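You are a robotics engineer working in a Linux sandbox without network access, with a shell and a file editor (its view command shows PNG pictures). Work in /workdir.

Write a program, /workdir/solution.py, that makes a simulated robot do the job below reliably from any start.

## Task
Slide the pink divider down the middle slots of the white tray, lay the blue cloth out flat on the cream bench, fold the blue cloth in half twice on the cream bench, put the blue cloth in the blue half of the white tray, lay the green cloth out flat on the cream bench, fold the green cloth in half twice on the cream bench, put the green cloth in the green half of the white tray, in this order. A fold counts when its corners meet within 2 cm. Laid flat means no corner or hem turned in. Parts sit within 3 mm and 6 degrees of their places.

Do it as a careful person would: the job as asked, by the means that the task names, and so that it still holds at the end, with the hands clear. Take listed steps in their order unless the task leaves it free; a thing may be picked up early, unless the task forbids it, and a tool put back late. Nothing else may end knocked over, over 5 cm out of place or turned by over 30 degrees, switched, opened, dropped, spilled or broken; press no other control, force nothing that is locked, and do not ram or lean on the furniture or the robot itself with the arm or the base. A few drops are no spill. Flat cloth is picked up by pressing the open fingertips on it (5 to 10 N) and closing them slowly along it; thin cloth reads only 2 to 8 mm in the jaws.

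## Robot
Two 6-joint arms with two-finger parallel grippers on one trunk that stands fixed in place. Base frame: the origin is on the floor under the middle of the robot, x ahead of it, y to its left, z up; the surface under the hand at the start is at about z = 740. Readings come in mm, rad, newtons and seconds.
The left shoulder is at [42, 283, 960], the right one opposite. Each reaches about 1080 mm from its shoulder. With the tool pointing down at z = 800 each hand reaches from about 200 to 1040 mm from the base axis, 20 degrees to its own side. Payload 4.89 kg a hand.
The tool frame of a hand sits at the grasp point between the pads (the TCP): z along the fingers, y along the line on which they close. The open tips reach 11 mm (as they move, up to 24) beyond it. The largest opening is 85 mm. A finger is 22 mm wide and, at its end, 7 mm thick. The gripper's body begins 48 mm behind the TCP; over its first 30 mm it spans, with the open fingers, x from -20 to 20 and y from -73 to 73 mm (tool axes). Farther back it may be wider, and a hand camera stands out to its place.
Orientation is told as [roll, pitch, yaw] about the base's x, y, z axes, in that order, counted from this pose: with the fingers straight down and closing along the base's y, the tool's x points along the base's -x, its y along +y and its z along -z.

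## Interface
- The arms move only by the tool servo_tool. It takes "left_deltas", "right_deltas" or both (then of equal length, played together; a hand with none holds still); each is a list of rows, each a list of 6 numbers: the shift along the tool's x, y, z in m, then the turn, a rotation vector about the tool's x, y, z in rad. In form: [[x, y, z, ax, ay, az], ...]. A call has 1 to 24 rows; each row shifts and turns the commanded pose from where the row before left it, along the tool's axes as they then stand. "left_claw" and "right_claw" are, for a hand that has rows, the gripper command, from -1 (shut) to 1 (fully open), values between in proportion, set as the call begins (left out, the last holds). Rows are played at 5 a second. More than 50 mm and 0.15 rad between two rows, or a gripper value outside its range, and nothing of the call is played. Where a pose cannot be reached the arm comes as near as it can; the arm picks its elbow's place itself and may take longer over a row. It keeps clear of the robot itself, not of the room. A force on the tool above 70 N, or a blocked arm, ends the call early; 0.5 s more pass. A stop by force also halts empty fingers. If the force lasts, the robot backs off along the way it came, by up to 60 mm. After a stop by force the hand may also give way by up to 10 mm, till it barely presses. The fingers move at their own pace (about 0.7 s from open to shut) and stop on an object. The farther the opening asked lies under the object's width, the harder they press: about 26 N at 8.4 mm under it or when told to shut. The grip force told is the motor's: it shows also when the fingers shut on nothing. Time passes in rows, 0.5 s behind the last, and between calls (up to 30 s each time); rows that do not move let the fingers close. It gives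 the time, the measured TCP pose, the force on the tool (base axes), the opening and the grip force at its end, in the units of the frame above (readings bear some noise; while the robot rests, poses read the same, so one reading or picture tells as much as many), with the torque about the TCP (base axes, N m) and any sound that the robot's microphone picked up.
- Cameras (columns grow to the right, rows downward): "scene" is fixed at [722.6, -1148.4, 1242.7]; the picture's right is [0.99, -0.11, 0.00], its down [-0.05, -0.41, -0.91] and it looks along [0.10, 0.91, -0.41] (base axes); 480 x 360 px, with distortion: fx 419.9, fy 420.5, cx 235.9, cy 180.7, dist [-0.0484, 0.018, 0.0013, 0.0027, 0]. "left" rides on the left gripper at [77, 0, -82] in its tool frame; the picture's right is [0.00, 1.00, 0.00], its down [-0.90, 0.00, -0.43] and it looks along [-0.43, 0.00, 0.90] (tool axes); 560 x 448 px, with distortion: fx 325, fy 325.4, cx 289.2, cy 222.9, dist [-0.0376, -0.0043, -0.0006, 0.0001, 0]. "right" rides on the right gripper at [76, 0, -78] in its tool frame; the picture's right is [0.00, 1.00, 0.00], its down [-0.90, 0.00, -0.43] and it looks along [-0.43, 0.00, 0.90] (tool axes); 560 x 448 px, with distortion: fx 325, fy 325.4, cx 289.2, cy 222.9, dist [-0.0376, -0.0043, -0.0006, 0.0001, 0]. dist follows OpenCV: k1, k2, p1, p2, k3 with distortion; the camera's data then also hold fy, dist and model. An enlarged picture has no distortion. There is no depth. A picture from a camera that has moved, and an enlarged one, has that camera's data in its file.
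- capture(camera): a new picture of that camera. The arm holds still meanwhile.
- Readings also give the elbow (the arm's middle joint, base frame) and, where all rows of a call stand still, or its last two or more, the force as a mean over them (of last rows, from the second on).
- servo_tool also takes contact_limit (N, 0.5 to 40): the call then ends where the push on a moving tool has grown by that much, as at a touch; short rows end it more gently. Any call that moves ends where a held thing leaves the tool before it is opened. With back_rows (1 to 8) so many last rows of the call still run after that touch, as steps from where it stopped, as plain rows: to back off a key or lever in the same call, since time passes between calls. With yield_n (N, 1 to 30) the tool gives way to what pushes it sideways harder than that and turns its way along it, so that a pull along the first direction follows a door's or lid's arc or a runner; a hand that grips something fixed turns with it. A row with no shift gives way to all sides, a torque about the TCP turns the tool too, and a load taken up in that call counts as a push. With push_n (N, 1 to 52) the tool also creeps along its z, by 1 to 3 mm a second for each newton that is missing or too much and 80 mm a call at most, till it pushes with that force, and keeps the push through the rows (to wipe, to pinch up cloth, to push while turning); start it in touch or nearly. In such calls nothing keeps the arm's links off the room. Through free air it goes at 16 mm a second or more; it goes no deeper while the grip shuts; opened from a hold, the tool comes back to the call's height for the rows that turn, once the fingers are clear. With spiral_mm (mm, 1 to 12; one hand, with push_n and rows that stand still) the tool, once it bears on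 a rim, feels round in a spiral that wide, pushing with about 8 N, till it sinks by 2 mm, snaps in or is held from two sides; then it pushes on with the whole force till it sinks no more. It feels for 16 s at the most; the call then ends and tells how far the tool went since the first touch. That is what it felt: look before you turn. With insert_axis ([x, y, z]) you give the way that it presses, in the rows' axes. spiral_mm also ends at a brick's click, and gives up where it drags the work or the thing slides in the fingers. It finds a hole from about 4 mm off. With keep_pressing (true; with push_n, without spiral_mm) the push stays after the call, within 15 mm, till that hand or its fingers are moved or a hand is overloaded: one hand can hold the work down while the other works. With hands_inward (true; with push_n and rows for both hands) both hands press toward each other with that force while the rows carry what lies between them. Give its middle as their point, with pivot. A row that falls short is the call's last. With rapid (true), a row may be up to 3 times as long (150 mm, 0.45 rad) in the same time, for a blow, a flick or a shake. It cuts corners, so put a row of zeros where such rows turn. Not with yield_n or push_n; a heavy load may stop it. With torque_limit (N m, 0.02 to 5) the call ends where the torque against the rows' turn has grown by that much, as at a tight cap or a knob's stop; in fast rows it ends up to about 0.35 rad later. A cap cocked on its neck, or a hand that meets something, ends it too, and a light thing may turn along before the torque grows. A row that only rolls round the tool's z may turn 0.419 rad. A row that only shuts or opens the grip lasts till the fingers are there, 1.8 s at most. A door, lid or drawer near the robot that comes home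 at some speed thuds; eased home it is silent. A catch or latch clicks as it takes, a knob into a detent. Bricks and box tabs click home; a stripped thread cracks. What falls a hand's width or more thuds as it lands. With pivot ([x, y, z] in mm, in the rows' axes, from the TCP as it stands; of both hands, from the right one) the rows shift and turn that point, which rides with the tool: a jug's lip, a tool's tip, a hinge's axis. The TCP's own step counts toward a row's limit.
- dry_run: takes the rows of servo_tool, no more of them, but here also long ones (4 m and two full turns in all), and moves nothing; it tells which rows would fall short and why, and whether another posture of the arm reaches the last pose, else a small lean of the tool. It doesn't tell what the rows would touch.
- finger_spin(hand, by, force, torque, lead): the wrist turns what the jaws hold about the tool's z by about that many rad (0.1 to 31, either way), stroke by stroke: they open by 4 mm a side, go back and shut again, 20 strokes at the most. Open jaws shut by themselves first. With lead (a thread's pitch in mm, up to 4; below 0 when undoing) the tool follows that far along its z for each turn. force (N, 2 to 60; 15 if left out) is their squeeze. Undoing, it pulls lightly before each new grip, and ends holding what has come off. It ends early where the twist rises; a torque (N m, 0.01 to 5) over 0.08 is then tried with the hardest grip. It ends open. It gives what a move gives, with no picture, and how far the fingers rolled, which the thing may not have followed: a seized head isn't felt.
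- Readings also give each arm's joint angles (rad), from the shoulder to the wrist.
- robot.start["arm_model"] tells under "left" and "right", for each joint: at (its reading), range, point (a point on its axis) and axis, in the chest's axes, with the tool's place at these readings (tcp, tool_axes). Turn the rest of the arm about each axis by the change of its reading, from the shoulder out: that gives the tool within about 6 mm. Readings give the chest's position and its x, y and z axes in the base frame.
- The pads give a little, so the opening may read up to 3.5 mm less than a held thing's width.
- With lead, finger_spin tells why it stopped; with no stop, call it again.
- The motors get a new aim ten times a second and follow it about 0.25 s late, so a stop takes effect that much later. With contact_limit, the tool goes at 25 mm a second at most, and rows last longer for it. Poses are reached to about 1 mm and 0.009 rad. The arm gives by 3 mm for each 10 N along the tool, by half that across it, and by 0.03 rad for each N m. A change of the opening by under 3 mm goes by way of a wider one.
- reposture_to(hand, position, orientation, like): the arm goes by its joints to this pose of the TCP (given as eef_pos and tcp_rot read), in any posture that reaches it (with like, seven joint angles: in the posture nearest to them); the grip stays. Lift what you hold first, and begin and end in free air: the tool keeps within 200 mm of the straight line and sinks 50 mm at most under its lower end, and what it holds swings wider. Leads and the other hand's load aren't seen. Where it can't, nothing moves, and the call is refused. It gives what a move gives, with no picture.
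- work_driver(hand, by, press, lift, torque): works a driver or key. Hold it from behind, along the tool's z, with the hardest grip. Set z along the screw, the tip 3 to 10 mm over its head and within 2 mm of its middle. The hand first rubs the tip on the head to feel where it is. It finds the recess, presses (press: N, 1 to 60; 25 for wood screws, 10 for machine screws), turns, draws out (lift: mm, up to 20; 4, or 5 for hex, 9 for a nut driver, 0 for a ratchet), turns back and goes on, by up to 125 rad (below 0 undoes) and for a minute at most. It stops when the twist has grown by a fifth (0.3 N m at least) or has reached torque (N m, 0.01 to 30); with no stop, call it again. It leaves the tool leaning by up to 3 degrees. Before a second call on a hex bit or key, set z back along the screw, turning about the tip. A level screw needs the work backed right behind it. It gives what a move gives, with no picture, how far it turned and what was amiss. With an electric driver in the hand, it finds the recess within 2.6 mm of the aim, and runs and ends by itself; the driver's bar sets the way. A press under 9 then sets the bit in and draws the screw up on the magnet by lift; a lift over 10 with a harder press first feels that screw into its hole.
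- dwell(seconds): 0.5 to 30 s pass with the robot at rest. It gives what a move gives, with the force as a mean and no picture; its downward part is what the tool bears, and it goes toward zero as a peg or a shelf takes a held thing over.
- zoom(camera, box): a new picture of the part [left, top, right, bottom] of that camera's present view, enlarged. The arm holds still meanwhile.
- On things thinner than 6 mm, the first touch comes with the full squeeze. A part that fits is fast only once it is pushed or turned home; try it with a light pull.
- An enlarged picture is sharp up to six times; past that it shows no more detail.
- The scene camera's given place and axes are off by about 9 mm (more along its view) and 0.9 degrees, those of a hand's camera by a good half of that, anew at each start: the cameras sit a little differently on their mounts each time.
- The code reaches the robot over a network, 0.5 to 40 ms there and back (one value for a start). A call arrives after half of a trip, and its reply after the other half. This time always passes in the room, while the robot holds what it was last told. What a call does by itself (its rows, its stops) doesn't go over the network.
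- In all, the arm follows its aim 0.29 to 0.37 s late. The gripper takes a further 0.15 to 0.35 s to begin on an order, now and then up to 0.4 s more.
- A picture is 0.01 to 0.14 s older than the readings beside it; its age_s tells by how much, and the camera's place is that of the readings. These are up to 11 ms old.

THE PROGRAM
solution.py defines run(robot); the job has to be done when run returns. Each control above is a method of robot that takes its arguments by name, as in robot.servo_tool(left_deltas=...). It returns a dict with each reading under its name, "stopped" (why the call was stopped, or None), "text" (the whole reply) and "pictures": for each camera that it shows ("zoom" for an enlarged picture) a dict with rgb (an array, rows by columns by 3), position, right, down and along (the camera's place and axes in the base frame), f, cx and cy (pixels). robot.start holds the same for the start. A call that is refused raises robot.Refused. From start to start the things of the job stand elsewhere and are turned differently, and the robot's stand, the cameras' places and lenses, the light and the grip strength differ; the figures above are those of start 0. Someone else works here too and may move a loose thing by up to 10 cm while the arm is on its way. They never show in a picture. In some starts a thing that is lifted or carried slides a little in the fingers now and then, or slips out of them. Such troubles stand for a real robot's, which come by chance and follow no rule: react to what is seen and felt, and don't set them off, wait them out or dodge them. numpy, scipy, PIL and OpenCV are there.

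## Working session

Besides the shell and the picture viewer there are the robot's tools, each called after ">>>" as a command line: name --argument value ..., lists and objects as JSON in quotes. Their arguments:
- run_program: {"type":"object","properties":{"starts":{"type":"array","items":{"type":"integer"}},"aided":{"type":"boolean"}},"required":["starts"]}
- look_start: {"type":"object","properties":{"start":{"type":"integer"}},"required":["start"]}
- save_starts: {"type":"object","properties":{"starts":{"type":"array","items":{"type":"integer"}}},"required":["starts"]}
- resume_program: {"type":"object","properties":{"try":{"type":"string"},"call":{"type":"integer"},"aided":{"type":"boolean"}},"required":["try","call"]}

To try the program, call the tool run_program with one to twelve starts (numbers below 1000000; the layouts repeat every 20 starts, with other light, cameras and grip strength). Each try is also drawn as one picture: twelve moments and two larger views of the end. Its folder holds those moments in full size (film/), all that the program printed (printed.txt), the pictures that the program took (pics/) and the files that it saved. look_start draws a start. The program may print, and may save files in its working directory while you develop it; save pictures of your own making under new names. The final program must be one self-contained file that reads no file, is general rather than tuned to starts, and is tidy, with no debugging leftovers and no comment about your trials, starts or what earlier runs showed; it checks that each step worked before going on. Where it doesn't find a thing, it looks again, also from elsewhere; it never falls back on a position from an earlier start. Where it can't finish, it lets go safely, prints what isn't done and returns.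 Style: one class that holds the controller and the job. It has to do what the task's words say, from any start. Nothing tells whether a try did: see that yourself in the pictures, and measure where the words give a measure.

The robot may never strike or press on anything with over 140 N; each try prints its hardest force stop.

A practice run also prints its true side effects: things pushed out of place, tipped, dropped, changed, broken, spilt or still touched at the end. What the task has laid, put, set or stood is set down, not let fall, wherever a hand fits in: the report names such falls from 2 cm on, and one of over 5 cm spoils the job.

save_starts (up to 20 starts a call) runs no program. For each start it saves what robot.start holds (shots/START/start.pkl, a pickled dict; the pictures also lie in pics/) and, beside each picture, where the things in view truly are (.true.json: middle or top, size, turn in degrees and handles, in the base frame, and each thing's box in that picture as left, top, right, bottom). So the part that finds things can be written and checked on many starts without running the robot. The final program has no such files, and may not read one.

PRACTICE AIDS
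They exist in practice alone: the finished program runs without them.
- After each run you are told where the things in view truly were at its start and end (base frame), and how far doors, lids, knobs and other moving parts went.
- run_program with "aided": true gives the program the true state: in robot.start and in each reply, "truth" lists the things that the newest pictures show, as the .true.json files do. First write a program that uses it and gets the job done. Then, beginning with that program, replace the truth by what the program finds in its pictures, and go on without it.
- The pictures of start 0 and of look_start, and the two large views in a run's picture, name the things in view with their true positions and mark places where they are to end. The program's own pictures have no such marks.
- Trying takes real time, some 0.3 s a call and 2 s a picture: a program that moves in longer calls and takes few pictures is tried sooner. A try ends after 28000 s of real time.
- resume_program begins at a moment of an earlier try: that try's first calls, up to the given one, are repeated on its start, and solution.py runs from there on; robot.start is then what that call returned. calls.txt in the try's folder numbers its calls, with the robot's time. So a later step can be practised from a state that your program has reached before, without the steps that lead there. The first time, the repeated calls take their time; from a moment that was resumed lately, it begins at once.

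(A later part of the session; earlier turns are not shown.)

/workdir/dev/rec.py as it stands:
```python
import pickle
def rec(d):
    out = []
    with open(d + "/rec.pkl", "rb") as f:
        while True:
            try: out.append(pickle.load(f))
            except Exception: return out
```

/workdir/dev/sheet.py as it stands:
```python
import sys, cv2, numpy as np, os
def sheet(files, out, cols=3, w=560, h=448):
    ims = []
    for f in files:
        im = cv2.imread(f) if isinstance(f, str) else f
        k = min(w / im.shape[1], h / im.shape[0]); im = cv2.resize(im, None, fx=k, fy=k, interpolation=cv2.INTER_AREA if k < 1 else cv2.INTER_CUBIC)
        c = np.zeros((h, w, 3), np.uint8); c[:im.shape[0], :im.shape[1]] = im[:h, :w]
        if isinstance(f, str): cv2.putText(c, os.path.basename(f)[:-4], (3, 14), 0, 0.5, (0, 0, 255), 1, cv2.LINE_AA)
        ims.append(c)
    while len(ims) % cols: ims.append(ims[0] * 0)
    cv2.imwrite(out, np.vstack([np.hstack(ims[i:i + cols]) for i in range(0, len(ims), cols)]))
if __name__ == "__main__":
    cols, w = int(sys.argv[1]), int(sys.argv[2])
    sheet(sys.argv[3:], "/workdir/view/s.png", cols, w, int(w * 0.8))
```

>>> run_program --starts '[101,102,108,110,114,117,119,123]' --aided true

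```text
start 101: the program ran to its end; ended at 218 s after 140 calls; force stops 0; side effects: none; picture: runs/021_start101/film.png
truly, at the start (base frame, mm): pink divider middle [885.0, -176.0, 769.0], turned -54.0 degrees; blue cloth middle [591.0, 192.0, 758.0], its own corners [[541.0, 289.0, 742.0], [538.0, 195.0, 741.0], [585.0, 93.0, 741.0], [669.0, 233.0, 742.0]], 31% lying open; cream bench top [768.0, -76.0, 740.0], turned -90.0 degrees; blue half of the white tray top [582.0, -386.0, 743.0], turned -90.0 degrees; green cloth middle [808.0, 244.0, 755.0], its own corners [[793.0, 214.0, 745.0], [809.0, 119.0, 741.0], [855.0, 172.0, 741.0], [855.0, 356.0, 741.0]], 37% lying open; green half of the white tray top [774.0, -386.0, 743.0], turned -90.0 degrees; white cloth tray middle [678.0, -386.0, 758.0], turned -90.0 degrees
truly, at the end (base frame, mm): pink divider middle [691.0, -381.0, 769.0], turned -89.0 degrees; blue cloth middle [591.0, 192.0, 758.0], its own corners [[541.0, 289.0, 742.0], [538.0, 195.0, 741.0], [585.0, 93.0, 741.0], [669.0, 233.0, 742.0]], 31% lying open; cream bench top [768.0, -76.0, 740.0], turned -90.0 degrees; blue half of the white tray top [595.0, -383.0, 743.0], turned -89.0 degrees; green cloth middle [808.0, 244.0, 755.0], its own corners [[793.0, 214.0, 745.0], [809.0, 119.0, 741.0], [855.0, 172.0, 741.0], [855.0, 356.0, 741.0]], 37% lying open; green half of the white tray top [787.0, -380.0, 743.0], turned -89.0 degrees; white cloth tray middle [691.0, -382.0, 758.0], turned -89.0 degrees; wooden stand middle [885.0, -176.0, 749.0], turned -54.0 degrees; orange club t-shirt middle [671.0, 648.0, 785.0], its own corners (two of the hem, then the upper outer ends) [[630.0, 577.0, 742.0], [657.0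, 615.0, 741.0], [790.0, 589.0, 745.0], [702.0, 582.0, 744.0]], the middle of its top edge [697.0, 645.0, 841.0], 14% lying open

start 102: the program ran to its end; ended at 107 s after 68 calls; force stops 0; side effects: none; picture: runs/021_start102/film.png
truly, at the start (base frame, mm): pink divider middle [886.0, -69.0, 769.0], turned -53.0 degrees; blue cloth middle [591.0, 192.0, 758.0], its own corners [[541.0, 289.0, 742.0], [538.0, 195.0, 741.0], [585.0, 93.0, 741.0], [669.0, 233.0, 742.0]], 31% lying open; cream bench top [768.0, -76.0, 740.0], turned -90.0 degrees; blue half of the white tray top [582.0, -386.0, 743.0], turned -90.0 degrees; green cloth middle [808.0, 244.0, 755.0], its own corners [[793.0, 214.0, 745.0], [809.0, 119.0, 741.0], [855.0, 172.0, 741.0], [855.0, 356.0, 741.0]], 37% lying open; green half of the white tray top [774.0, -386.0, 743.0], turned -90.0 degrees; white cloth tray middle [678.0, -386.0, 758.0], turned -90.0 degrees; wooden stand middle [886.0, -69.0, 749.0], turned -53.0 degrees
truly, at the end (base frame, mm): pink divider middle [683.0, -382.0, 769.0], turned -90.0 degrees; blue cloth middle [591.0, 192.0, 758.0], its own corners [[541.0, 289.0, 742.0], [538.0, 195.0, 741.0], [585.0, 93.0, 741.0], [669.0, 233.0, 742.0]], 31% lying open; cream bench top [768.0, -76.0, 740.0], turned -90.0 degrees; blue half of the white tray top [587.0, -383.0, 743.0], turned -90.0 degrees; green cloth middle [808.0, 244.0, 755.0], its own corners [[793.0, 214.0, 745.0], [809.0, 119.0, 741.0], [855.0, 172.0, 741.0], [855.0, 356.0, 741.0]], 37% lying open; green half of the white tray top [779.0, -383.0, 743.0], turned -90.0 degrees; white cloth tray middle [683.0, -383.0, 758.0], turned -90.0 degrees; wooden stand middle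 [886.0, -69.0, 749.0], turned -53.0 degrees; orange club t-shirt middle [671.0, 648.0, 785.0], its own corners (two of the hem, then the upper outer ends) [[630.0, 577.0, 742.0], [657.0, 615.0, 741.0], [790.0, 589.0, 745.0], [702.0, 582.0, 744.0]], the middle of its top edge [697.0, 645.0, 841.0], 14% lying open

start 108: the program ran to its end; ended at 244 s after 158 calls; force stops 0; side effects: none; picture: runs/021_start108/film.png
truly, at the start (base frame, mm): pink divider middle [887.0, -18.0, 769.0], turned -70.0 degrees; blue cloth middle [591.0, 192.0, 758.0], its own corners [[541.0, 289.0, 742.0], [538.0, 195.0, 741.0], [585.0, 93.0, 741.0], [669.0, 233.0, 742.0]], 31% lying open; cream bench top [768.0, -76.0, 740.0], turned -90.0 degrees; blue half of the white tray top [582.0, -386.0, 743.0], turned -90.0 degrees; green cloth middle [808.0, 244.0, 755.0], its own corners [[793.0, 214.0, 745.0], [809.0, 119.0, 741.0], [855.0, 172.0, 741.0], [855.0, 356.0, 741.0]], 37% lying open; green half of the white tray top [774.0, -386.0, 743.0], turned -90.0 degrees; white cloth tray middle [678.0, -386.0, 758.0], turned -90.0 degrees
truly, at the end (base frame, mm): pink divider middle [689.0, -379.0, 769.0], turned -89.0 degrees; blue cloth middle [591.0, 192.0, 758.0], its own corners [[541.0, 289.0, 742.0], [538.0, 195.0, 741.0], [585.0, 93.0, 741.0], [669.0, 233.0, 742.0]], 31% lying open; cream bench top [768.0, -76.0, 740.0], turned -90.0 degrees; blue half of the white tray top [593.0, -380.0, 743.0], turned -89.0 degrees; green cloth middle [808.0, 244.0, 755.0], its own corners [[793.0, 214.0, 745.0], [809.0, 119.0, 741.0], [855.0, 172.0, 741.0], [855.0, 356.0, 741.0]], 37% lying open; green half of the white tray top [785.0, -378.0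, 743.0], turned -89.0 degrees; white cloth tray middle [689.0, -379.0, 758.0], turned -89.0 degrees; orange club t-shirt middle [671.0, 648.0, 785.0], its own corners (two of the hem, then the upper outer ends) [[630.0, 577.0, 742.0], [657.0, 615.0, 741.0], [790.0, 589.0, 745.0], [702.0, 582.0, 744.0]], the middle of its top edge [697.0, 645.0, 841.0], 14% lying open; wooden stand middle [889.0, -18.0, 749.0], turned -70.0 degrees

start 110: the program ran to its end; ended at 70 s after 44 calls; force stops 0; side effects: none; picture: runs/021_start110/film.png
truly, at the start (base frame, mm): pink divider middle [883.0, 18.0, 769.0], turned -77.0 degrees; blue cloth middle [591.0, 192.0, 758.0], its own corners [[541.0, 290.0, 742.0], [538.0, 196.0, 741.0], [584.0, 94.0, 741.0], [669.0, 233.0, 742.0]], 31% lying open; cream bench top [768.0, -76.0, 740.0], turned -90.0 degrees; blue half of the white tray top [582.0, -386.0, 743.0], turned -90.0 degrees; green cloth middle [808.0, 245.0, 755.0], its own corners [[793.0, 214.0, 745.0], [809.0, 119.0, 741.0], [855.0, 172.0, 741.0], [855.0, 357.0, 741.0]], 37% lying open; green half of the white tray top [774.0, -386.0, 743.0], turned -90.0 degrees; white cloth tray middle [678.0, -386.0, 758.0], turned -90.0 degrees; orange club t-shirt middle [671.0, 648.0, 785.0], its own corners (two of the hem, then the upper outer ends) [[630.0, 577.0, 742.0], [656.0, 616.0, 741.0], [789.0, 590.0, 745.0], [702.0, 583.0, 744.0]], the middle of its top edge [697.0, 646.0, 841.0], 14% lying open
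truly, at the end (base frame, mm): pink divider middle [678.0, -385.0, 769.0], turned -90.0 degrees; blue cloth middle [591.0, 192.0, 758.0], its own corners [[541.0, 290.0, 742.0], [538.0, 196.0, 741.0], [584.0, 94.0, 741.0], [669.0, 233.0, 742.0]], 31% lying open; cream bench top [768.0, -76.0, 740.0], turned -90.0 degrees; blue half of the white tray top [582.0, -384.0, 743.0], turned -90.0 degrees; green cloth middle [808.0, 245.0, 755.0], its own corners [[793.0, 214.0, 745.0], [809.0, 119.0, 741.0], [855.0, 172.0, 741.0], [855.0, 357.0, 741.0]], 37% lying open; green half of the white tray top [774.0, -384.0, 743.0], turned -90.0 degrees; white cloth tray middle [678.0, -384.0, 758.0], turned -90.0 degrees; orange club t-shirt middle [671.0, 648.0, 785.0], its own corners (two of the hem, then the upper outer ends) [[630.0, 577.0, 742.0], [656.0, 616.0, 741.0], [789.0, 590.0, 745.0], [702.0, 583.0, 744.0]], the middle of its top edge [697.0, 646.0, 841.0], 14% lying open

start 114: the program ran to its end; ended at 94 s after 60 calls; force stops 0; side effects: none; picture: runs/021_start114/film.png
truly, at the start (base frame, mm): pink divider middle [899.0, -42.0, 769.0], turned -65.0 degrees; blue cloth middle [591.0, 192.0, 758.0], its own corners [[541.0, 290.0, 742.0], [538.0, 196.0, 741.0], [584.0, 94.0, 741.0], [669.0, 233.0, 742.0]], 31% lying open; cream bench top [768.0, -76.0, 740.0], turned -90.0 degrees; blue half of the white tray top [582.0, -386.0, 743.0], turned -90.0 degrees; green cloth middle [808.0, 245.0, 755.0], its own corners [[793.0, 214.0, 745.0], [809.0, 119.0, 741.0], [855.0, 172.0, 741.0], [855.0, 357.0, 741.0]], 37% lying open; green half of the white tray top [774.0, -386.0, 743.0], turned -90.0 degrees; white cloth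 tray middle [678.0, -386.0, 758.0], turned -90.0 degrees; wooden stand middle [899.0, -42.0, 749.0], turned -65.0 degrees
truly, at the end (base frame, mm): pink divider middle [678.0, -385.0, 769.0], turned -90.0 degrees; blue cloth middle [591.0, 192.0, 758.0], its own corners [[541.0, 290.0, 742.0], [538.0, 196.0, 741.0], [584.0, 94.0, 741.0], [669.0, 233.0, 742.0]], 31% lying open; cream bench top [768.0, -76.0, 740.0], turned -90.0 degrees; blue half of the white tray top [582.0, -385.0, 743.0], turned -90.0 degrees; green cloth middle [808.0, 245.0, 755.0], its own corners [[793.0, 214.0, 745.0], [809.0, 119.0, 741.0], [855.0, 172.0, 741.0], [855.0, 357.0, 741.0]], 37% lying open; green half of the white tray top [774.0, -385.0, 743.0], turned -90.0 degrees; white cloth tray middle [678.0, -385.0, 758.0], turned -90.0 degrees; orange club t-shirt middle [671.0, 648.0, 785.0], its own corners (two of the hem, then the upper outer ends) [[630.0, 577.0, 742.0], [656.0, 616.0, 741.0], [789.0, 590.0, 745.0], [702.0, 583.0, 744.0]], the middle of its top edge [697.0, 646.0, 841.0], 14% lying open; wooden stand middle [899.0, -42.0, 749.0], turned -65.0 degrees

start 117: the program ran to its end; ended at 97 s after 60 calls; force stops 0; side effects: cloth tray was pushed out of place; cloth divider is still touched; picture: runs/021_start117/film.png
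truly, at the start (base frame, mm): pink divider middle [871.0, -9.0, 769.0], turned -120.0 degrees; blue cloth middle [591.0, 192.0, 758.0], its own corners [[541.0, 289.0, 742.0], [538.0, 195.0, 741.0], [585.0, 93.0, 741.0], [669.0, 233.0, 742.0]], 31% lying open; cream bench top [768.0, -76.0, 740.0], turned -90.0 degrees; blue half of the white tray top [582.0, -386.0, 743.0], turned -90.0 degrees; green cloth middle [808.0, 244.0, 755.0], its own corners [[793.0, 214.0, 745.0], [809.0, 119.0, 741.0], [855.0, 172.0, 741.0], [855.0, 356.0, 741.0]], 37% lying open; green half of the white tray top [774.0, -386.0, 743.0], turned -90.0 degrees; white cloth tray middle [678.0, -386.0, 758.0], turned -90.0 degrees; wooden stand middle [871.0, -9.0, 749.0], turned -120.0 degrees
truly, at the end (base frame, mm): pink divider middle [680.0, -329.0, 1138.0], turned -90.0 degrees; blue cloth middle [591.0, 192.0, 758.0], its own corners [[541.0, 289.0, 742.0], [538.0, 195.0, 741.0], [585.0, 93.0, 741.0], [669.0, 233.0, 742.0]], 31% lying open; cream bench top [768.0, -76.0, 740.0], turned -90.0 degrees; blue half of the white tray top [556.0, -119.0, 743.0], turned -112.0 degrees; green cloth middle [808.0, 244.0, 755.0], its own corners [[793.0, 214.0, 745.0], [809.0, 119.0, 741.0], [855.0, 172.0, 741.0], [855.0, 356.0, 741.0]], 37% lying open; green half of the white tray top [734.0, -192.0, 743.0], turned -112.0 degrees; orange club t-shirt middle [671.0, 648.0, 785.0], its own corners (two of the hem, then the upper outer ends) [[630.0, 577.0, 742.0], [657.0, 615.0, 741.0], [790.0, 589.0, 745.0], [702.0, 582.0, 744.0]], the middle of its top edge [697.0, 645.0, 841.0], 14% lying open

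start 119: the program ran to its end; ended at 107 s after 70 calls; force stops 0; side effects: none; picture: runs/021_start119/film.png
truly, at the start (base frame, mm): pink divider middle [870.0, -97.0, 769.0], turned -83.0 degrees; blue cloth middle [591.0, 192.0, 758.0], its own corners [[541.0, 289.0, 742.0], [538.0, 195.0, 741.0], [585.0, 93.0, 741.0], [669.0, 233.0, 742.0]], 31% lying open; cream bench top [768.0, -76.0, 740.0], turned -90.0 degrees; blue half of the white tray top [582.0, -386.0, 743.0], turned -90.0 degrees; green cloth middle [808.0, 244.0, 755.0], its own corners [[793.0, 214.0, 745.0], [809.0, 119.0, 741.0], [855.0, 172.0, 741.0], [855.0, 356.0, 741.0]], 37% lying open; green half of the white tray top [774.0, -386.0, 743.0], turned -90.0 degrees; white cloth tray middle [678.0, -386.0, 758.0], turned -90.0 degrees; wooden stand middle [870.0, -97.0, 749.0], turned -83.0 degrees
truly, at the end (base frame, mm): pink divider middle [787.0, -114.0, 744.0], turned -98.0 degrees; blue cloth middle [591.0, 192.0, 758.0], its own corners [[541.0, 289.0, 742.0], [538.0, 195.0, 741.0], [585.0, 93.0, 741.0], [669.0, 233.0, 742.0]], 31% lying open; cream bench top [768.0, -76.0, 740.0], turned -90.0 degrees; blue half of the white tray top [582.0, -386.0, 743.0], turned -90.0 degrees; green cloth middle [808.0, 244.0, 755.0], its own corners [[793.0, 214.0, 745.0], [809.0, 119.0, 741.0], [855.0, 172.0, 741.0], [855.0, 356.0, 741.0]], 37% lying open; green half of the white tray top [774.0, -386.0, 743.0], turned -90.0 degrees; wooden stand middle [870.0, -97.0, 749.0], turned -83.0 degrees; white cloth tray middle [678.0, -386.0, 758.0], turned -90.0 degrees; orange club t-shirt middle [671.0, 648.0, 785.0], its own corners (two of the hem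, then the upper outer ends) [[630.0, 577.0, 742.0], [657.0, 615.0, 741.0], [790.0, 589.0, 745.0], [702.0, 582.0, 744.0]], the middle of its top edge [697.0, 645.0, 841.0], 14% lying open

start 123: the program ran to its end; ended at 72 s after 44 calls; force stops 0; side effects: none; picture: runs/021_start123/film.png
truly, at the start (base frame, mm): pink divider middle [910.0, -87.0, 769.0], turned -82.0 degrees; blue cloth middle [591.0, 192.0, 758.0], its own corners [[541.0, 289.0, 742.0], [538.0, 195.0, 741.0], [585.0, 93.0, 741.0], [669.0, 233.0, 742.0]], 31% lying open; cream bench top [768.0, -76.0, 740.0], turned -90.0 degrees; blue half of the white tray top [582.0, -386.0, 743.0], turned -90.0 degrees; green cloth middle [808.0, 244.0, 755.0], its own corners [[793.0, 214.0, 745.0], [809.0, 119.0, 741.0], [855.0, 172.0, 741.0], [855.0, 356.0, 741.0]], 37% lying open; green half of the white tray top [774.0, -386.0, 743.0], turned -90.0 degrees; white cloth tray middle [678.0, -386.0, 758.0], turned -90.0 degrees; wooden stand middle [910.0, -87.0, 749.0], turned -82.0 degrees
truly, at the end (base frame, mm): pink divider middle [678.0, -384.0, 769.0], turned -90.0 degrees; blue cloth middle [591.0, 192.0, 758.0], its own corners [[541.0, 289.0, 742.0], [538.0, 195.0, 741.0], [585.0, 93.0, 741.0], [669.0, 233.0, 742.0]], 31% lying open; cream bench top [768.0, -76.0, 740.0], turned -90.0 degrees; blue half of the white tray top [582.0, -385.0, 743.0], turned -90.0 degrees; green cloth middle [808.0, 244.0, 755.0], its own corners [[793.0, 214.0, 745.0], [809.0, 119.0, 741.0], [855.0, 172.0, 741.0], [855.0, 356.0, 741.0]], 37% lying open; green half of the white tray top [774.0, -385.0, 743.0], turned -90.0 degrees; white cloth tray middle [678.0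, -385.0, 758.0], turned -90.0 degrees; wooden stand middle [910.0, -87.0, 749.0], turned -82.0 degrees; orange club t-shirt middle [671.0, 648.0, 785.0], its own corners (two of the hem, then the upper outer ends) [[630.0, 577.0, 742.0], [657.0, 615.0, 741.0], [790.0, 589.0, 745.0], [702.0, 582.0, 744.0]], the middle of its top edge [697.0, 645.0, 841.0], 14% lying open
```

```bash
cd /workdir; for d in runs/021_*; do echo $d; cat $d/log.txt | sed "s/'name': 'pink divider', //; s/'size': .178.0, 8.0, 50.0., //; s/stopped in row/row/; s/(right.*//; s/ w[0-9]*\]/]/" | cut -c1-150 | grep -v -E "tray|^\[14" | head -14; done
```

```text
runs/021_start101
[20 33s] divider [ 885.7 -175.9  768.2] 125.45036044422663 [-0.5 -0.2 57.3] 0.29868656133200444 0.28884297895916866
[22 36s] moved [-0.2 -0.2 -0. ] 0.39919585888821585
[28 49s] in hand [-0.7 -0.  -0.5] [-0.  -0.2  0. ] 0.26203852792970395 [ 600.2 -171.4  871.4] {'centre': [600.0, -172.0, 872.0], 'yaw': -137.0, 'tilt'
[32 54s] step r:[ 677.7 -385.8  801.7] F[-0.8  0.2 -0.7] w8.2 g23.4 
[32 54s] [-0.5  0.1 -0.6] [0.1 0.1 0. ]
[33 55s] step r:[ 678.6 -384.   795.9] F[ 0.2 -1.3 -0.2] w8.2 g24.0 
[33 55s] [0.5 0.5 1.3] [-0.2 -0.1 -0.1]
[34 57s] step r:[ 678.4 -385.5  770.5] F[ 0.6 -0.6  0.6] w8.2 g24.2 row 1 
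[34 57s] [0.2 0.  3.9] [-0.2 -0.2  0.1]
[44 70s] divider [ 681.1 -385.4  766. ] 90.20125657884019 [-1.  -5.4 57. ] 0.30862874544751095 0.33033904761813915
[46 74s] moved [-0.3  0.7 -0. ] 0.3613425376808337
[52 85s] in hand [-0.7 -0.  -2.9] [-0.  -0.9  0. ] 0.2959293226173303 [ 602.7 -169.8  872.5] {'centre': [602.0, -170.0, 873.0], 'yaw': -137.0, 'tilt':
[56 91s] step r:[ 683.1 -383.7  800.3] F[-0.7  0.1 -0.4] w8.3 g23.8 
[56 91s] [0.6 0.2 0.6] [-0.2 -0.1 -0.1]
runs/021_start102
[20 33s] divider [885.9 -69.6 767.6] 127.53651224314375 [ 0.4 -0.6 57.3] 0.2460666387350443 0.2661246933810426
[22 36s] moved [-0.4  0.4 -0. ] 0.38394884862042034
[28 48s] in hand [-0.5  0.  -1.4] [-0.   0.5  0. ] 0.31390461796837243 [ 603.2 -171.2  871.5] {'centre': [603.0, -171.0, 872.0], 'yaw': -138.0, 'tilt'
[32 54s] step r:[ 677.8 -386.2  805.8] F[ 2.2  0.  -0.5] w7.9 g23.9 
[32 54s] [ 0.1  0.1 -0. ] [-0.   0.3  0.1]
[33 55s] step r:[ 677.8 -385.2  798.5] F[ 1.2 -0.9 -0.4] w7.9 g23.7 
[33 55s] [ 0.1 -0.   0.4] [0.1 0.  0. ]
[34 56s] step r:[ 678.6 -384.9  772.9] F[-0.9 -2.3  4.6] w7.9 g23.9 
[34 56s] [0.9 1.3 2.8] [0.1 0.  0. ]
[44 70s] divider [ 680.5 -383.9  766.8] 90.26417237015276 [-0.8 -4.5 57.1] 0.3909124476191186 0.4357126599688854
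[46 74s] moved [-0.2  0.8 -0. ] 0.3714379123856575
[52 85s] in hand [-0.3 -0.  -2.4] [-0.  -0.6  0. ] 0.26234476705383725 [ 598.1 -170.4  871.3] {'centre': [598.0, -170.0, 871.0], 'yaw': -138.0, 'tilt'
[56 90s] step r:[ 683.2 -384.6  801.3] F[ 0.3 -0.6 -1. ] w8.0 g23.5 
[56 90s] [ 0.1  0.1 -0.2] [-0.1 -0.1 -0. ]
runs/021_start108
[20 33s] divider [887.3 -18.  768.4] 109.87290343186409 [-0.2 -0.4 57.3] 0.24474684068669594 0.2040325181616578
[22 36s] moved [ 0.3 -0.5  0. ] 0.30535800270908986
[28 48s] in hand [ 0.5  0.  -0.5] [-0.  -0.1  0. ] 0.26488929693027075 [ 598.7 -172.5  872. ] {'centre': [599.0, -172.0, 872.0], 'yaw': -137.0, 'tilt'
[32 54s] step r:[ 678.  -384.5  801.8] F[-0.2 -0.2 -1.2] w8.1 g21.6 
[32 54s] [-0.2  1.  -1.2] [ 0.3 -0.2  0.1]
[33 54s] step r:[ 677.9 -384.8  796.1] F[ 0.1 -2.4 -0.4] w8.1 g21.4 
[33 54s] [-0.3 -0.6  0.7] [-0.1  0.2  0. ]
[34 56s] step r:[ 677.3 -384.4  774.3] F[ 1.7 -0.3 -0.7] w8.1 g22.1 row 1 
[34 56s] [-0.9  0.9  6.9] [-0.   0.1  0. ]
[44 70s] divider [ 679.1 -385.   766.8] 90.11571645042555 [-0.7 -5.3 57.1] 0.3888248002999066 0.39168592593399865
[46 73s] moved [0.5 0.1 0.1] 0.37582876560203715
[52 85s] in hand [-0.6 -0.  -1.5] [-0.  -0.6  0. ] 0.2572316652129596 [ 601.9 -170.8  870.3] {'centre': [602.0, -171.0, 871.0], 'yaw': -138.0, 'tilt':
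[56 90s] step r:[ 678.8 -386.   804.9] F[ 0.6  0.5 -1.3] w7.9 g21.8 
[56 90s] [ 0.5 -1.6  0.5] [-0.2 -0.1  0.2]
runs/021_start110
[20 33s] divider [883.8  19.1 766.7] 102.84339860611894 [-0.6 -1.  57.3] 0.28196953058140584 0.2962696137745411
[22 37s] moved [-1.4  2.3 -0. ] 0.34897942135403914
[28 48s] in hand [ 0.1 -0.  -1.9] [-0.  -0.6  0. ] 0.22646629673478746 [ 597.7 -171.2  868.5] {'centre': [598.0, -171.0, 869.0], 'yaw': -137.0, 'tilt'
[32 54s] step r:[ 676.9 -382.8  802.6] F[ 1.2 -0.8 -0.1] w8.0 g43.2 
[32 54s] [-0.8  1.1 -0.2] [ 0.  -0.1  0.1]
[33 54s] step r:[ 677.7 -382.1  796.4] F[-0.2 -1.4 -0.5] w8.0 g44.0 
[33 54s] [-0.1  0.6  1.2] [-0. -0.  0.]
[34 56s] step r:[ 678.1 -383.1  770. ] F[-0.7  0.2  1.9] w8.0 g43.8 
[34 56s] [0.4 0.6 2.7] [-0.3 -0.1 -0.1]
[44 70s] divider [ 679.7 -384.4  767.3] 90.00269798964531 [-0.4 -3.8 57.2] 0.31873472204035647 0.31395309399795224
runs/021_start114
[20 33s] divider [899.1 -42.  767.6] 115.06399138537394 [ 0.1 -1.  57.3] 0.22450021336280201 1.384118283934674
[22 37s] moved [-0.5 -0.2 -0. ] 0.31015104794428794
[36 58s] divider [772.5 -98.7 763. ] 83.9663238791231 [-0.5 -1.2 57.3] 0.2600486996786202 0.254902450095712
[38 61s] moved [-0.2 -0.2  0. ] 0.3605178460480176
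[44 72s] in hand [-0.   0.  -1.6] [-0.  -0.7  0. ] 0.2140899614265379 [ 600.2 -170.8  872.2] {'centre': [600.0, -171.0, 873.0], 'yaw': -137.0, 'tilt':
[48 78s] step r:[ 677.2 -385.6  803.4] F[ 0.6 -0.4 -0.1] w7.8 g27.3 
[48 78s] [-0.2  0.1 -0.1] [ 0.1 -0.  -0.4]
[49 79s] step r:[ 677.6 -384.6  796. ] F[ 0.6 -1.  -1. ] w7.8 g27.9 
[49 79s] [ 0.2 -0.1  0.2] [-0.2  0.1  0.3]
[50 81s] step r:[ 678.1 -385.1  769.8] F[-0.8  0.6  2.2] w7.8 g28.4 
[50 81s] [0.7 0.4 2. ] [-0.3  0.1 -0.1]
[60 94s] divider [ 679.2 -385.1  766.9] 89.78735916188668 [-0.6 -4.3 57.1] 0.30787506096118733 0.32088638228201205
runs/021_start117
[20 34s] divider [871.   -8.6 767.9] 59.86859380701411 [-0.9 -0.1 57.3] 0.32571161743832056 0.3180677170259756
[22 37s] moved [ 0.  1. -0.] 0.2882555660128847
[28 50s] in hand [-0.5 -0.  -0.8] [-0.  -0.6  0. ] 0.22867813841454554 [ 600.4 -171.6  870.4] {'centre': [600.0, -172.0, 871.0], 'yaw': -137.0, 'tilt'
[32 55s] step r:[ 677.9 -384.4  803.2] F[ 0.3 -0.8 -0.5] w7.8 g38.6 
[32 55s] [-0.5 -0.1  0.3] [-0.  -0.  -0.2]
[33 56s] step r:[ 678.  -382.7  795.5] F[ 0.5 -1.9 -1.2] w7.8 g39.0 
[33 56s] [-0.5  0.4  0.3] [-0.1 -0.   0.2]
[34 58s] step r:[ 680.7 -383.5  771.3] F[-0.1 -0.4  1.9] w7.8 g38.9 row 1 
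[34 58s] [2.3 0.6 4.1] [-0.2 -0.1  0.1]
[44 72s] divider [ 683.1 -384.   766.7] 90.41080512589411 [-1.2 -5.5 57. ] 0.45214017262727424 0.43263595657953147
[46 76s] moved [0.1 0.7 0. ] 0.4242611157610122
[52 87s] in hand [-0.5 -0.  -2. ] [-0.  -0.6  0. ] 0.2271609688352565 [ 598.7 -170.4  873.9] {'centre': [598.0, -171.0, 874.0], 'yaw': -138.0, 'tilt':
runs/021_start119
[20 34s] divider [869.9 -97.  768.7] 96.69163986483274 [-0.1 -1.1 57.3] 0.292089670149952 0.29642987621424854
[22 37s] moved [ 0.3  0.1 -0. ] 0.3370738947893326
[36 58s] divider [ 787.5 -113.1  743.5] 81.97239985170742 [ -0.  -57.3   1.1] 0.3827924891836685 0.3904801801888973
[38 61s] moved [-0.2 -0.5 -6.8] inf
[44 69s] divider [ 787.4 -112.9  743.9] 82.02510427284176 [ -0.1 -57.3   0.3] 0.334587627390335 0.3382033301814562
[46 73s] moved [-0.  -0.  -6.1] inf
[52 80s] divider [ 787.4 -113.1  743.7] 81.97307549890812 [ -0.2 -57.3   0.9] 0.3477866581521454 0.34459370286049307
[54 84s] moved [-0.2 -0.3 -8. ] inf
[60 92s] divider [ 787.2 -113.1  745.1] 81.97111396622466 [  0.  -57.3  -0.1] 0.35944699150949333 0.36240374194818514
[62 96s] moved [ 0.  -0.  -7.1] inf
[68 103s] divider [ 788.1 -112.9  743.3] 82.0203454193752 [  0.1 -57.3   1. ] 0.3831693153034421 0.38071526221897045
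[70 107s] moved [ -0.4  -1.3 -12.8] inf
[70 107s] CRASH insert_divider:534 < main:585 < run:580 RuntimeError('the divider would not go into its slots')
runs/021_start123
[20 34s] divider [910.4 -86.7 768.3] 98.33147799627574 [ 0.1 -0.  57.3] 0.2264633880607363 0.22131124196942875
[22 38s] moved [0.  4.6 0. ] 0.7660662719154825
[28 50s] in hand [ 6.3  0.  20.4] [-0.   4.2  0. ] 0.2557888721209114 [ 599.4 -170.6  847.9] {'centre': [599.0, -170.0, 849.0], 'yaw': -137.0, 'tilt':
[32 55s] step r:[ 678.2 -382.7  824.8] F[-0.6  0.3 -0.1] w7.7 g28.8 
[32 55s] [-0.1 -0.   0.5] [ 0.3 -0.  -0.1]
[33 56s] step r:[ 678.3 -383.4  816.7] F[-0.9 -1.9 -0.1] w7.7 g28.6 
[33 56s] [ 0.  -0.1  0. ] [-0.2 -0.  -0.1]
[34 58s] step r:[ 677.8 -383.9  795.1] F[ 0.7 -0.3  0.3] w7.7 g28.8 row 1 
[34 58s] [-0.5  0.4  6.4] [ 0.1 -0.2 -0.2]
[44 72s] divider [ 679.4 -383.8  767.9] 90.12309974357929 [-0.2 -4.3 57.1] 0.3853125890104252 0.38033908842316966
```

```bash
cd /workdir && tail -9 runs/021_start117/log.txt | cut -c1-220; python3 - <<'EOF'
import sys; sys.path.insert(0,'/workdir/dev')
from rec import rec
for d,a,b in (('117',54,62),('119',23,30)):
  for n,name,kw,r,p in rec('/workdir/runs/021_start'+d)[a:b]:
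    t={t['name']:t for t in r.get('truth') or []}
    print(n,name,len(kw.get('right_deltas',[])),r.get('time_s'),r.get('right_eef_pos'),r.get('right_gripper_width'),r.get('right_ft_force'),r.get('left_eef_pos'),r.get('left_ft_force'),(r.get('stopped') or '')[:80], t.get('white cloth tray',{}).get('centre'))
EOF
python3 dev/sheet.py 4 400 $(ls runs/021_start117/pics/*.png | tail -4) $(ls runs/021_start117/film/*.png | tail -4)
```

```text
[32 55s w103] [-0.5 -0.1  0.3] [-0.  -0.  -0.2]
[33 56s w106] step r:[ 678.  -382.7  795.5] F[ 0.5 -1.9 -1.2] w7.8 g39.0 
[33 56s w106] [-0.5  0.4  0.3] [-0.1 -0.   0.2]
[34 58s w109] step r:[ 680.7 -383.5  771.3] F[-0.1 -0.4  1.9] w7.8 g38.9 stopped in row 1 (right hand): the force on the tool changed by as much as was asked; the 
[34 58s w109] [2.3 0.6 4.1] [-0.2 -0.1  0.1]
[44 72s w132] divider [ 683.1 -384.   766.7] 90.41080512589411 [-1.2 -5.5 57. ] 0.45214017262727424 0.43263595657953147
[46 76s w139] moved [0.1 0.7 0. ] 0.4242611157610122
[52 87s w162] in hand [-0.5 -0.  -2. ] [-0.  -0.6  0. ] 0.2271609688352565 [ 598.7 -170.4  873.9] {'name': 'pink divider', 'centre': [598.0, -171.0, 874.0], 'size': [178.0, 8.0, 50.0], 'yaw': -138.0, 'tilt': 2, 'foot_top
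[60 97s w188] CRASH find_tray:378 < slide_in:498 < insert_divider:527 < main:585 < run:580 RuntimeError('the tray was lost from sight')
55 servo_tool 14 93.5 [679.5, -322.3, 948.2] 8.0 [0.1, 0.2, 0.0] [401.6, 428.6, 992.7] [0.4, 0.0, 0.3]  [645.0, -156.0, 758.0]
56 capture 0 None None None None None None  [645.0, -156.0, 758.0]
57 servo_tool 6 95.5 [680.8, -320.4, 1099.4] 8.0 [0.6, 0.1, -0.3] [399.7, 429.6, 995.1] [-0.6, -0.2, -0.2]  [645.0, -156.0, 758.0]
58 capture 0 None None None None None None  [645.0, -156.0, 758.0]
59 servo_tool 4 97.2 [680.1, -324.0, 1165.9] 8.0 [0.6, 0.5, -0.8] [400.1, 431.1, 995.3] [-0.6, 0.0, 0.7]  None
60 capture 0 None None None None None None  None
24 servo_tool 1 41.5 [868.9, -99.3, 796.5] 7.7 [-0.1, 0.5, -0.8] [400.0, 430.8, 994.8] [0.0, 0.1, -0.2]  [678.0, -386.0, 758.0]
25 servo_tool 3 42.9 [868.4, -97.8, 841.7] 7.7 [0.3, 0.3, -0.4] [399.9, 430.8, 994.8] [-0.3, 0.0, 0.2]  [678.0, -386.0, 758.0]
26 servo_tool 10 44.9 [703.4, -143.8, 871.9] 0.0 [1.5, 0.5, -3.9] [402.2, 430.8, 993.3] [1.5, 0.0, -1.1] stopped in row 8 (right hand): the held thing left the tool; the commanded pose  [678.0, -386.0, 758.0]
27 servo_tool 1 46.6 [706.9, -140.9, 874.4] 39.9 [-0.6, -0.3, -0.1] [400.2, 430.7, 994.8] [-0.9, 0.6, 0.0]  [678.0, -386.0, 758.0]
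28 servo_tool 2 47.7 [705.7, -140.9, 924.3] 39.9 [-0.2, 0.6, 0.0] [400.1, 430.7, 994.8] [0.4, -0.2, -0.6]  [678.0, -386.0, 758.0]
29 servo_tool 7 49.9 [677.5, -326.7, 949.1] 84.7 [-0.3, 0.0, 0.9] [400.8, 430.5, 993.9] [0.3, -0.3, 0.4]  [678.0, -386.0, 758.0]
30 capture 0 None None None None None None  [678.0, -386.0, 758.0]
```

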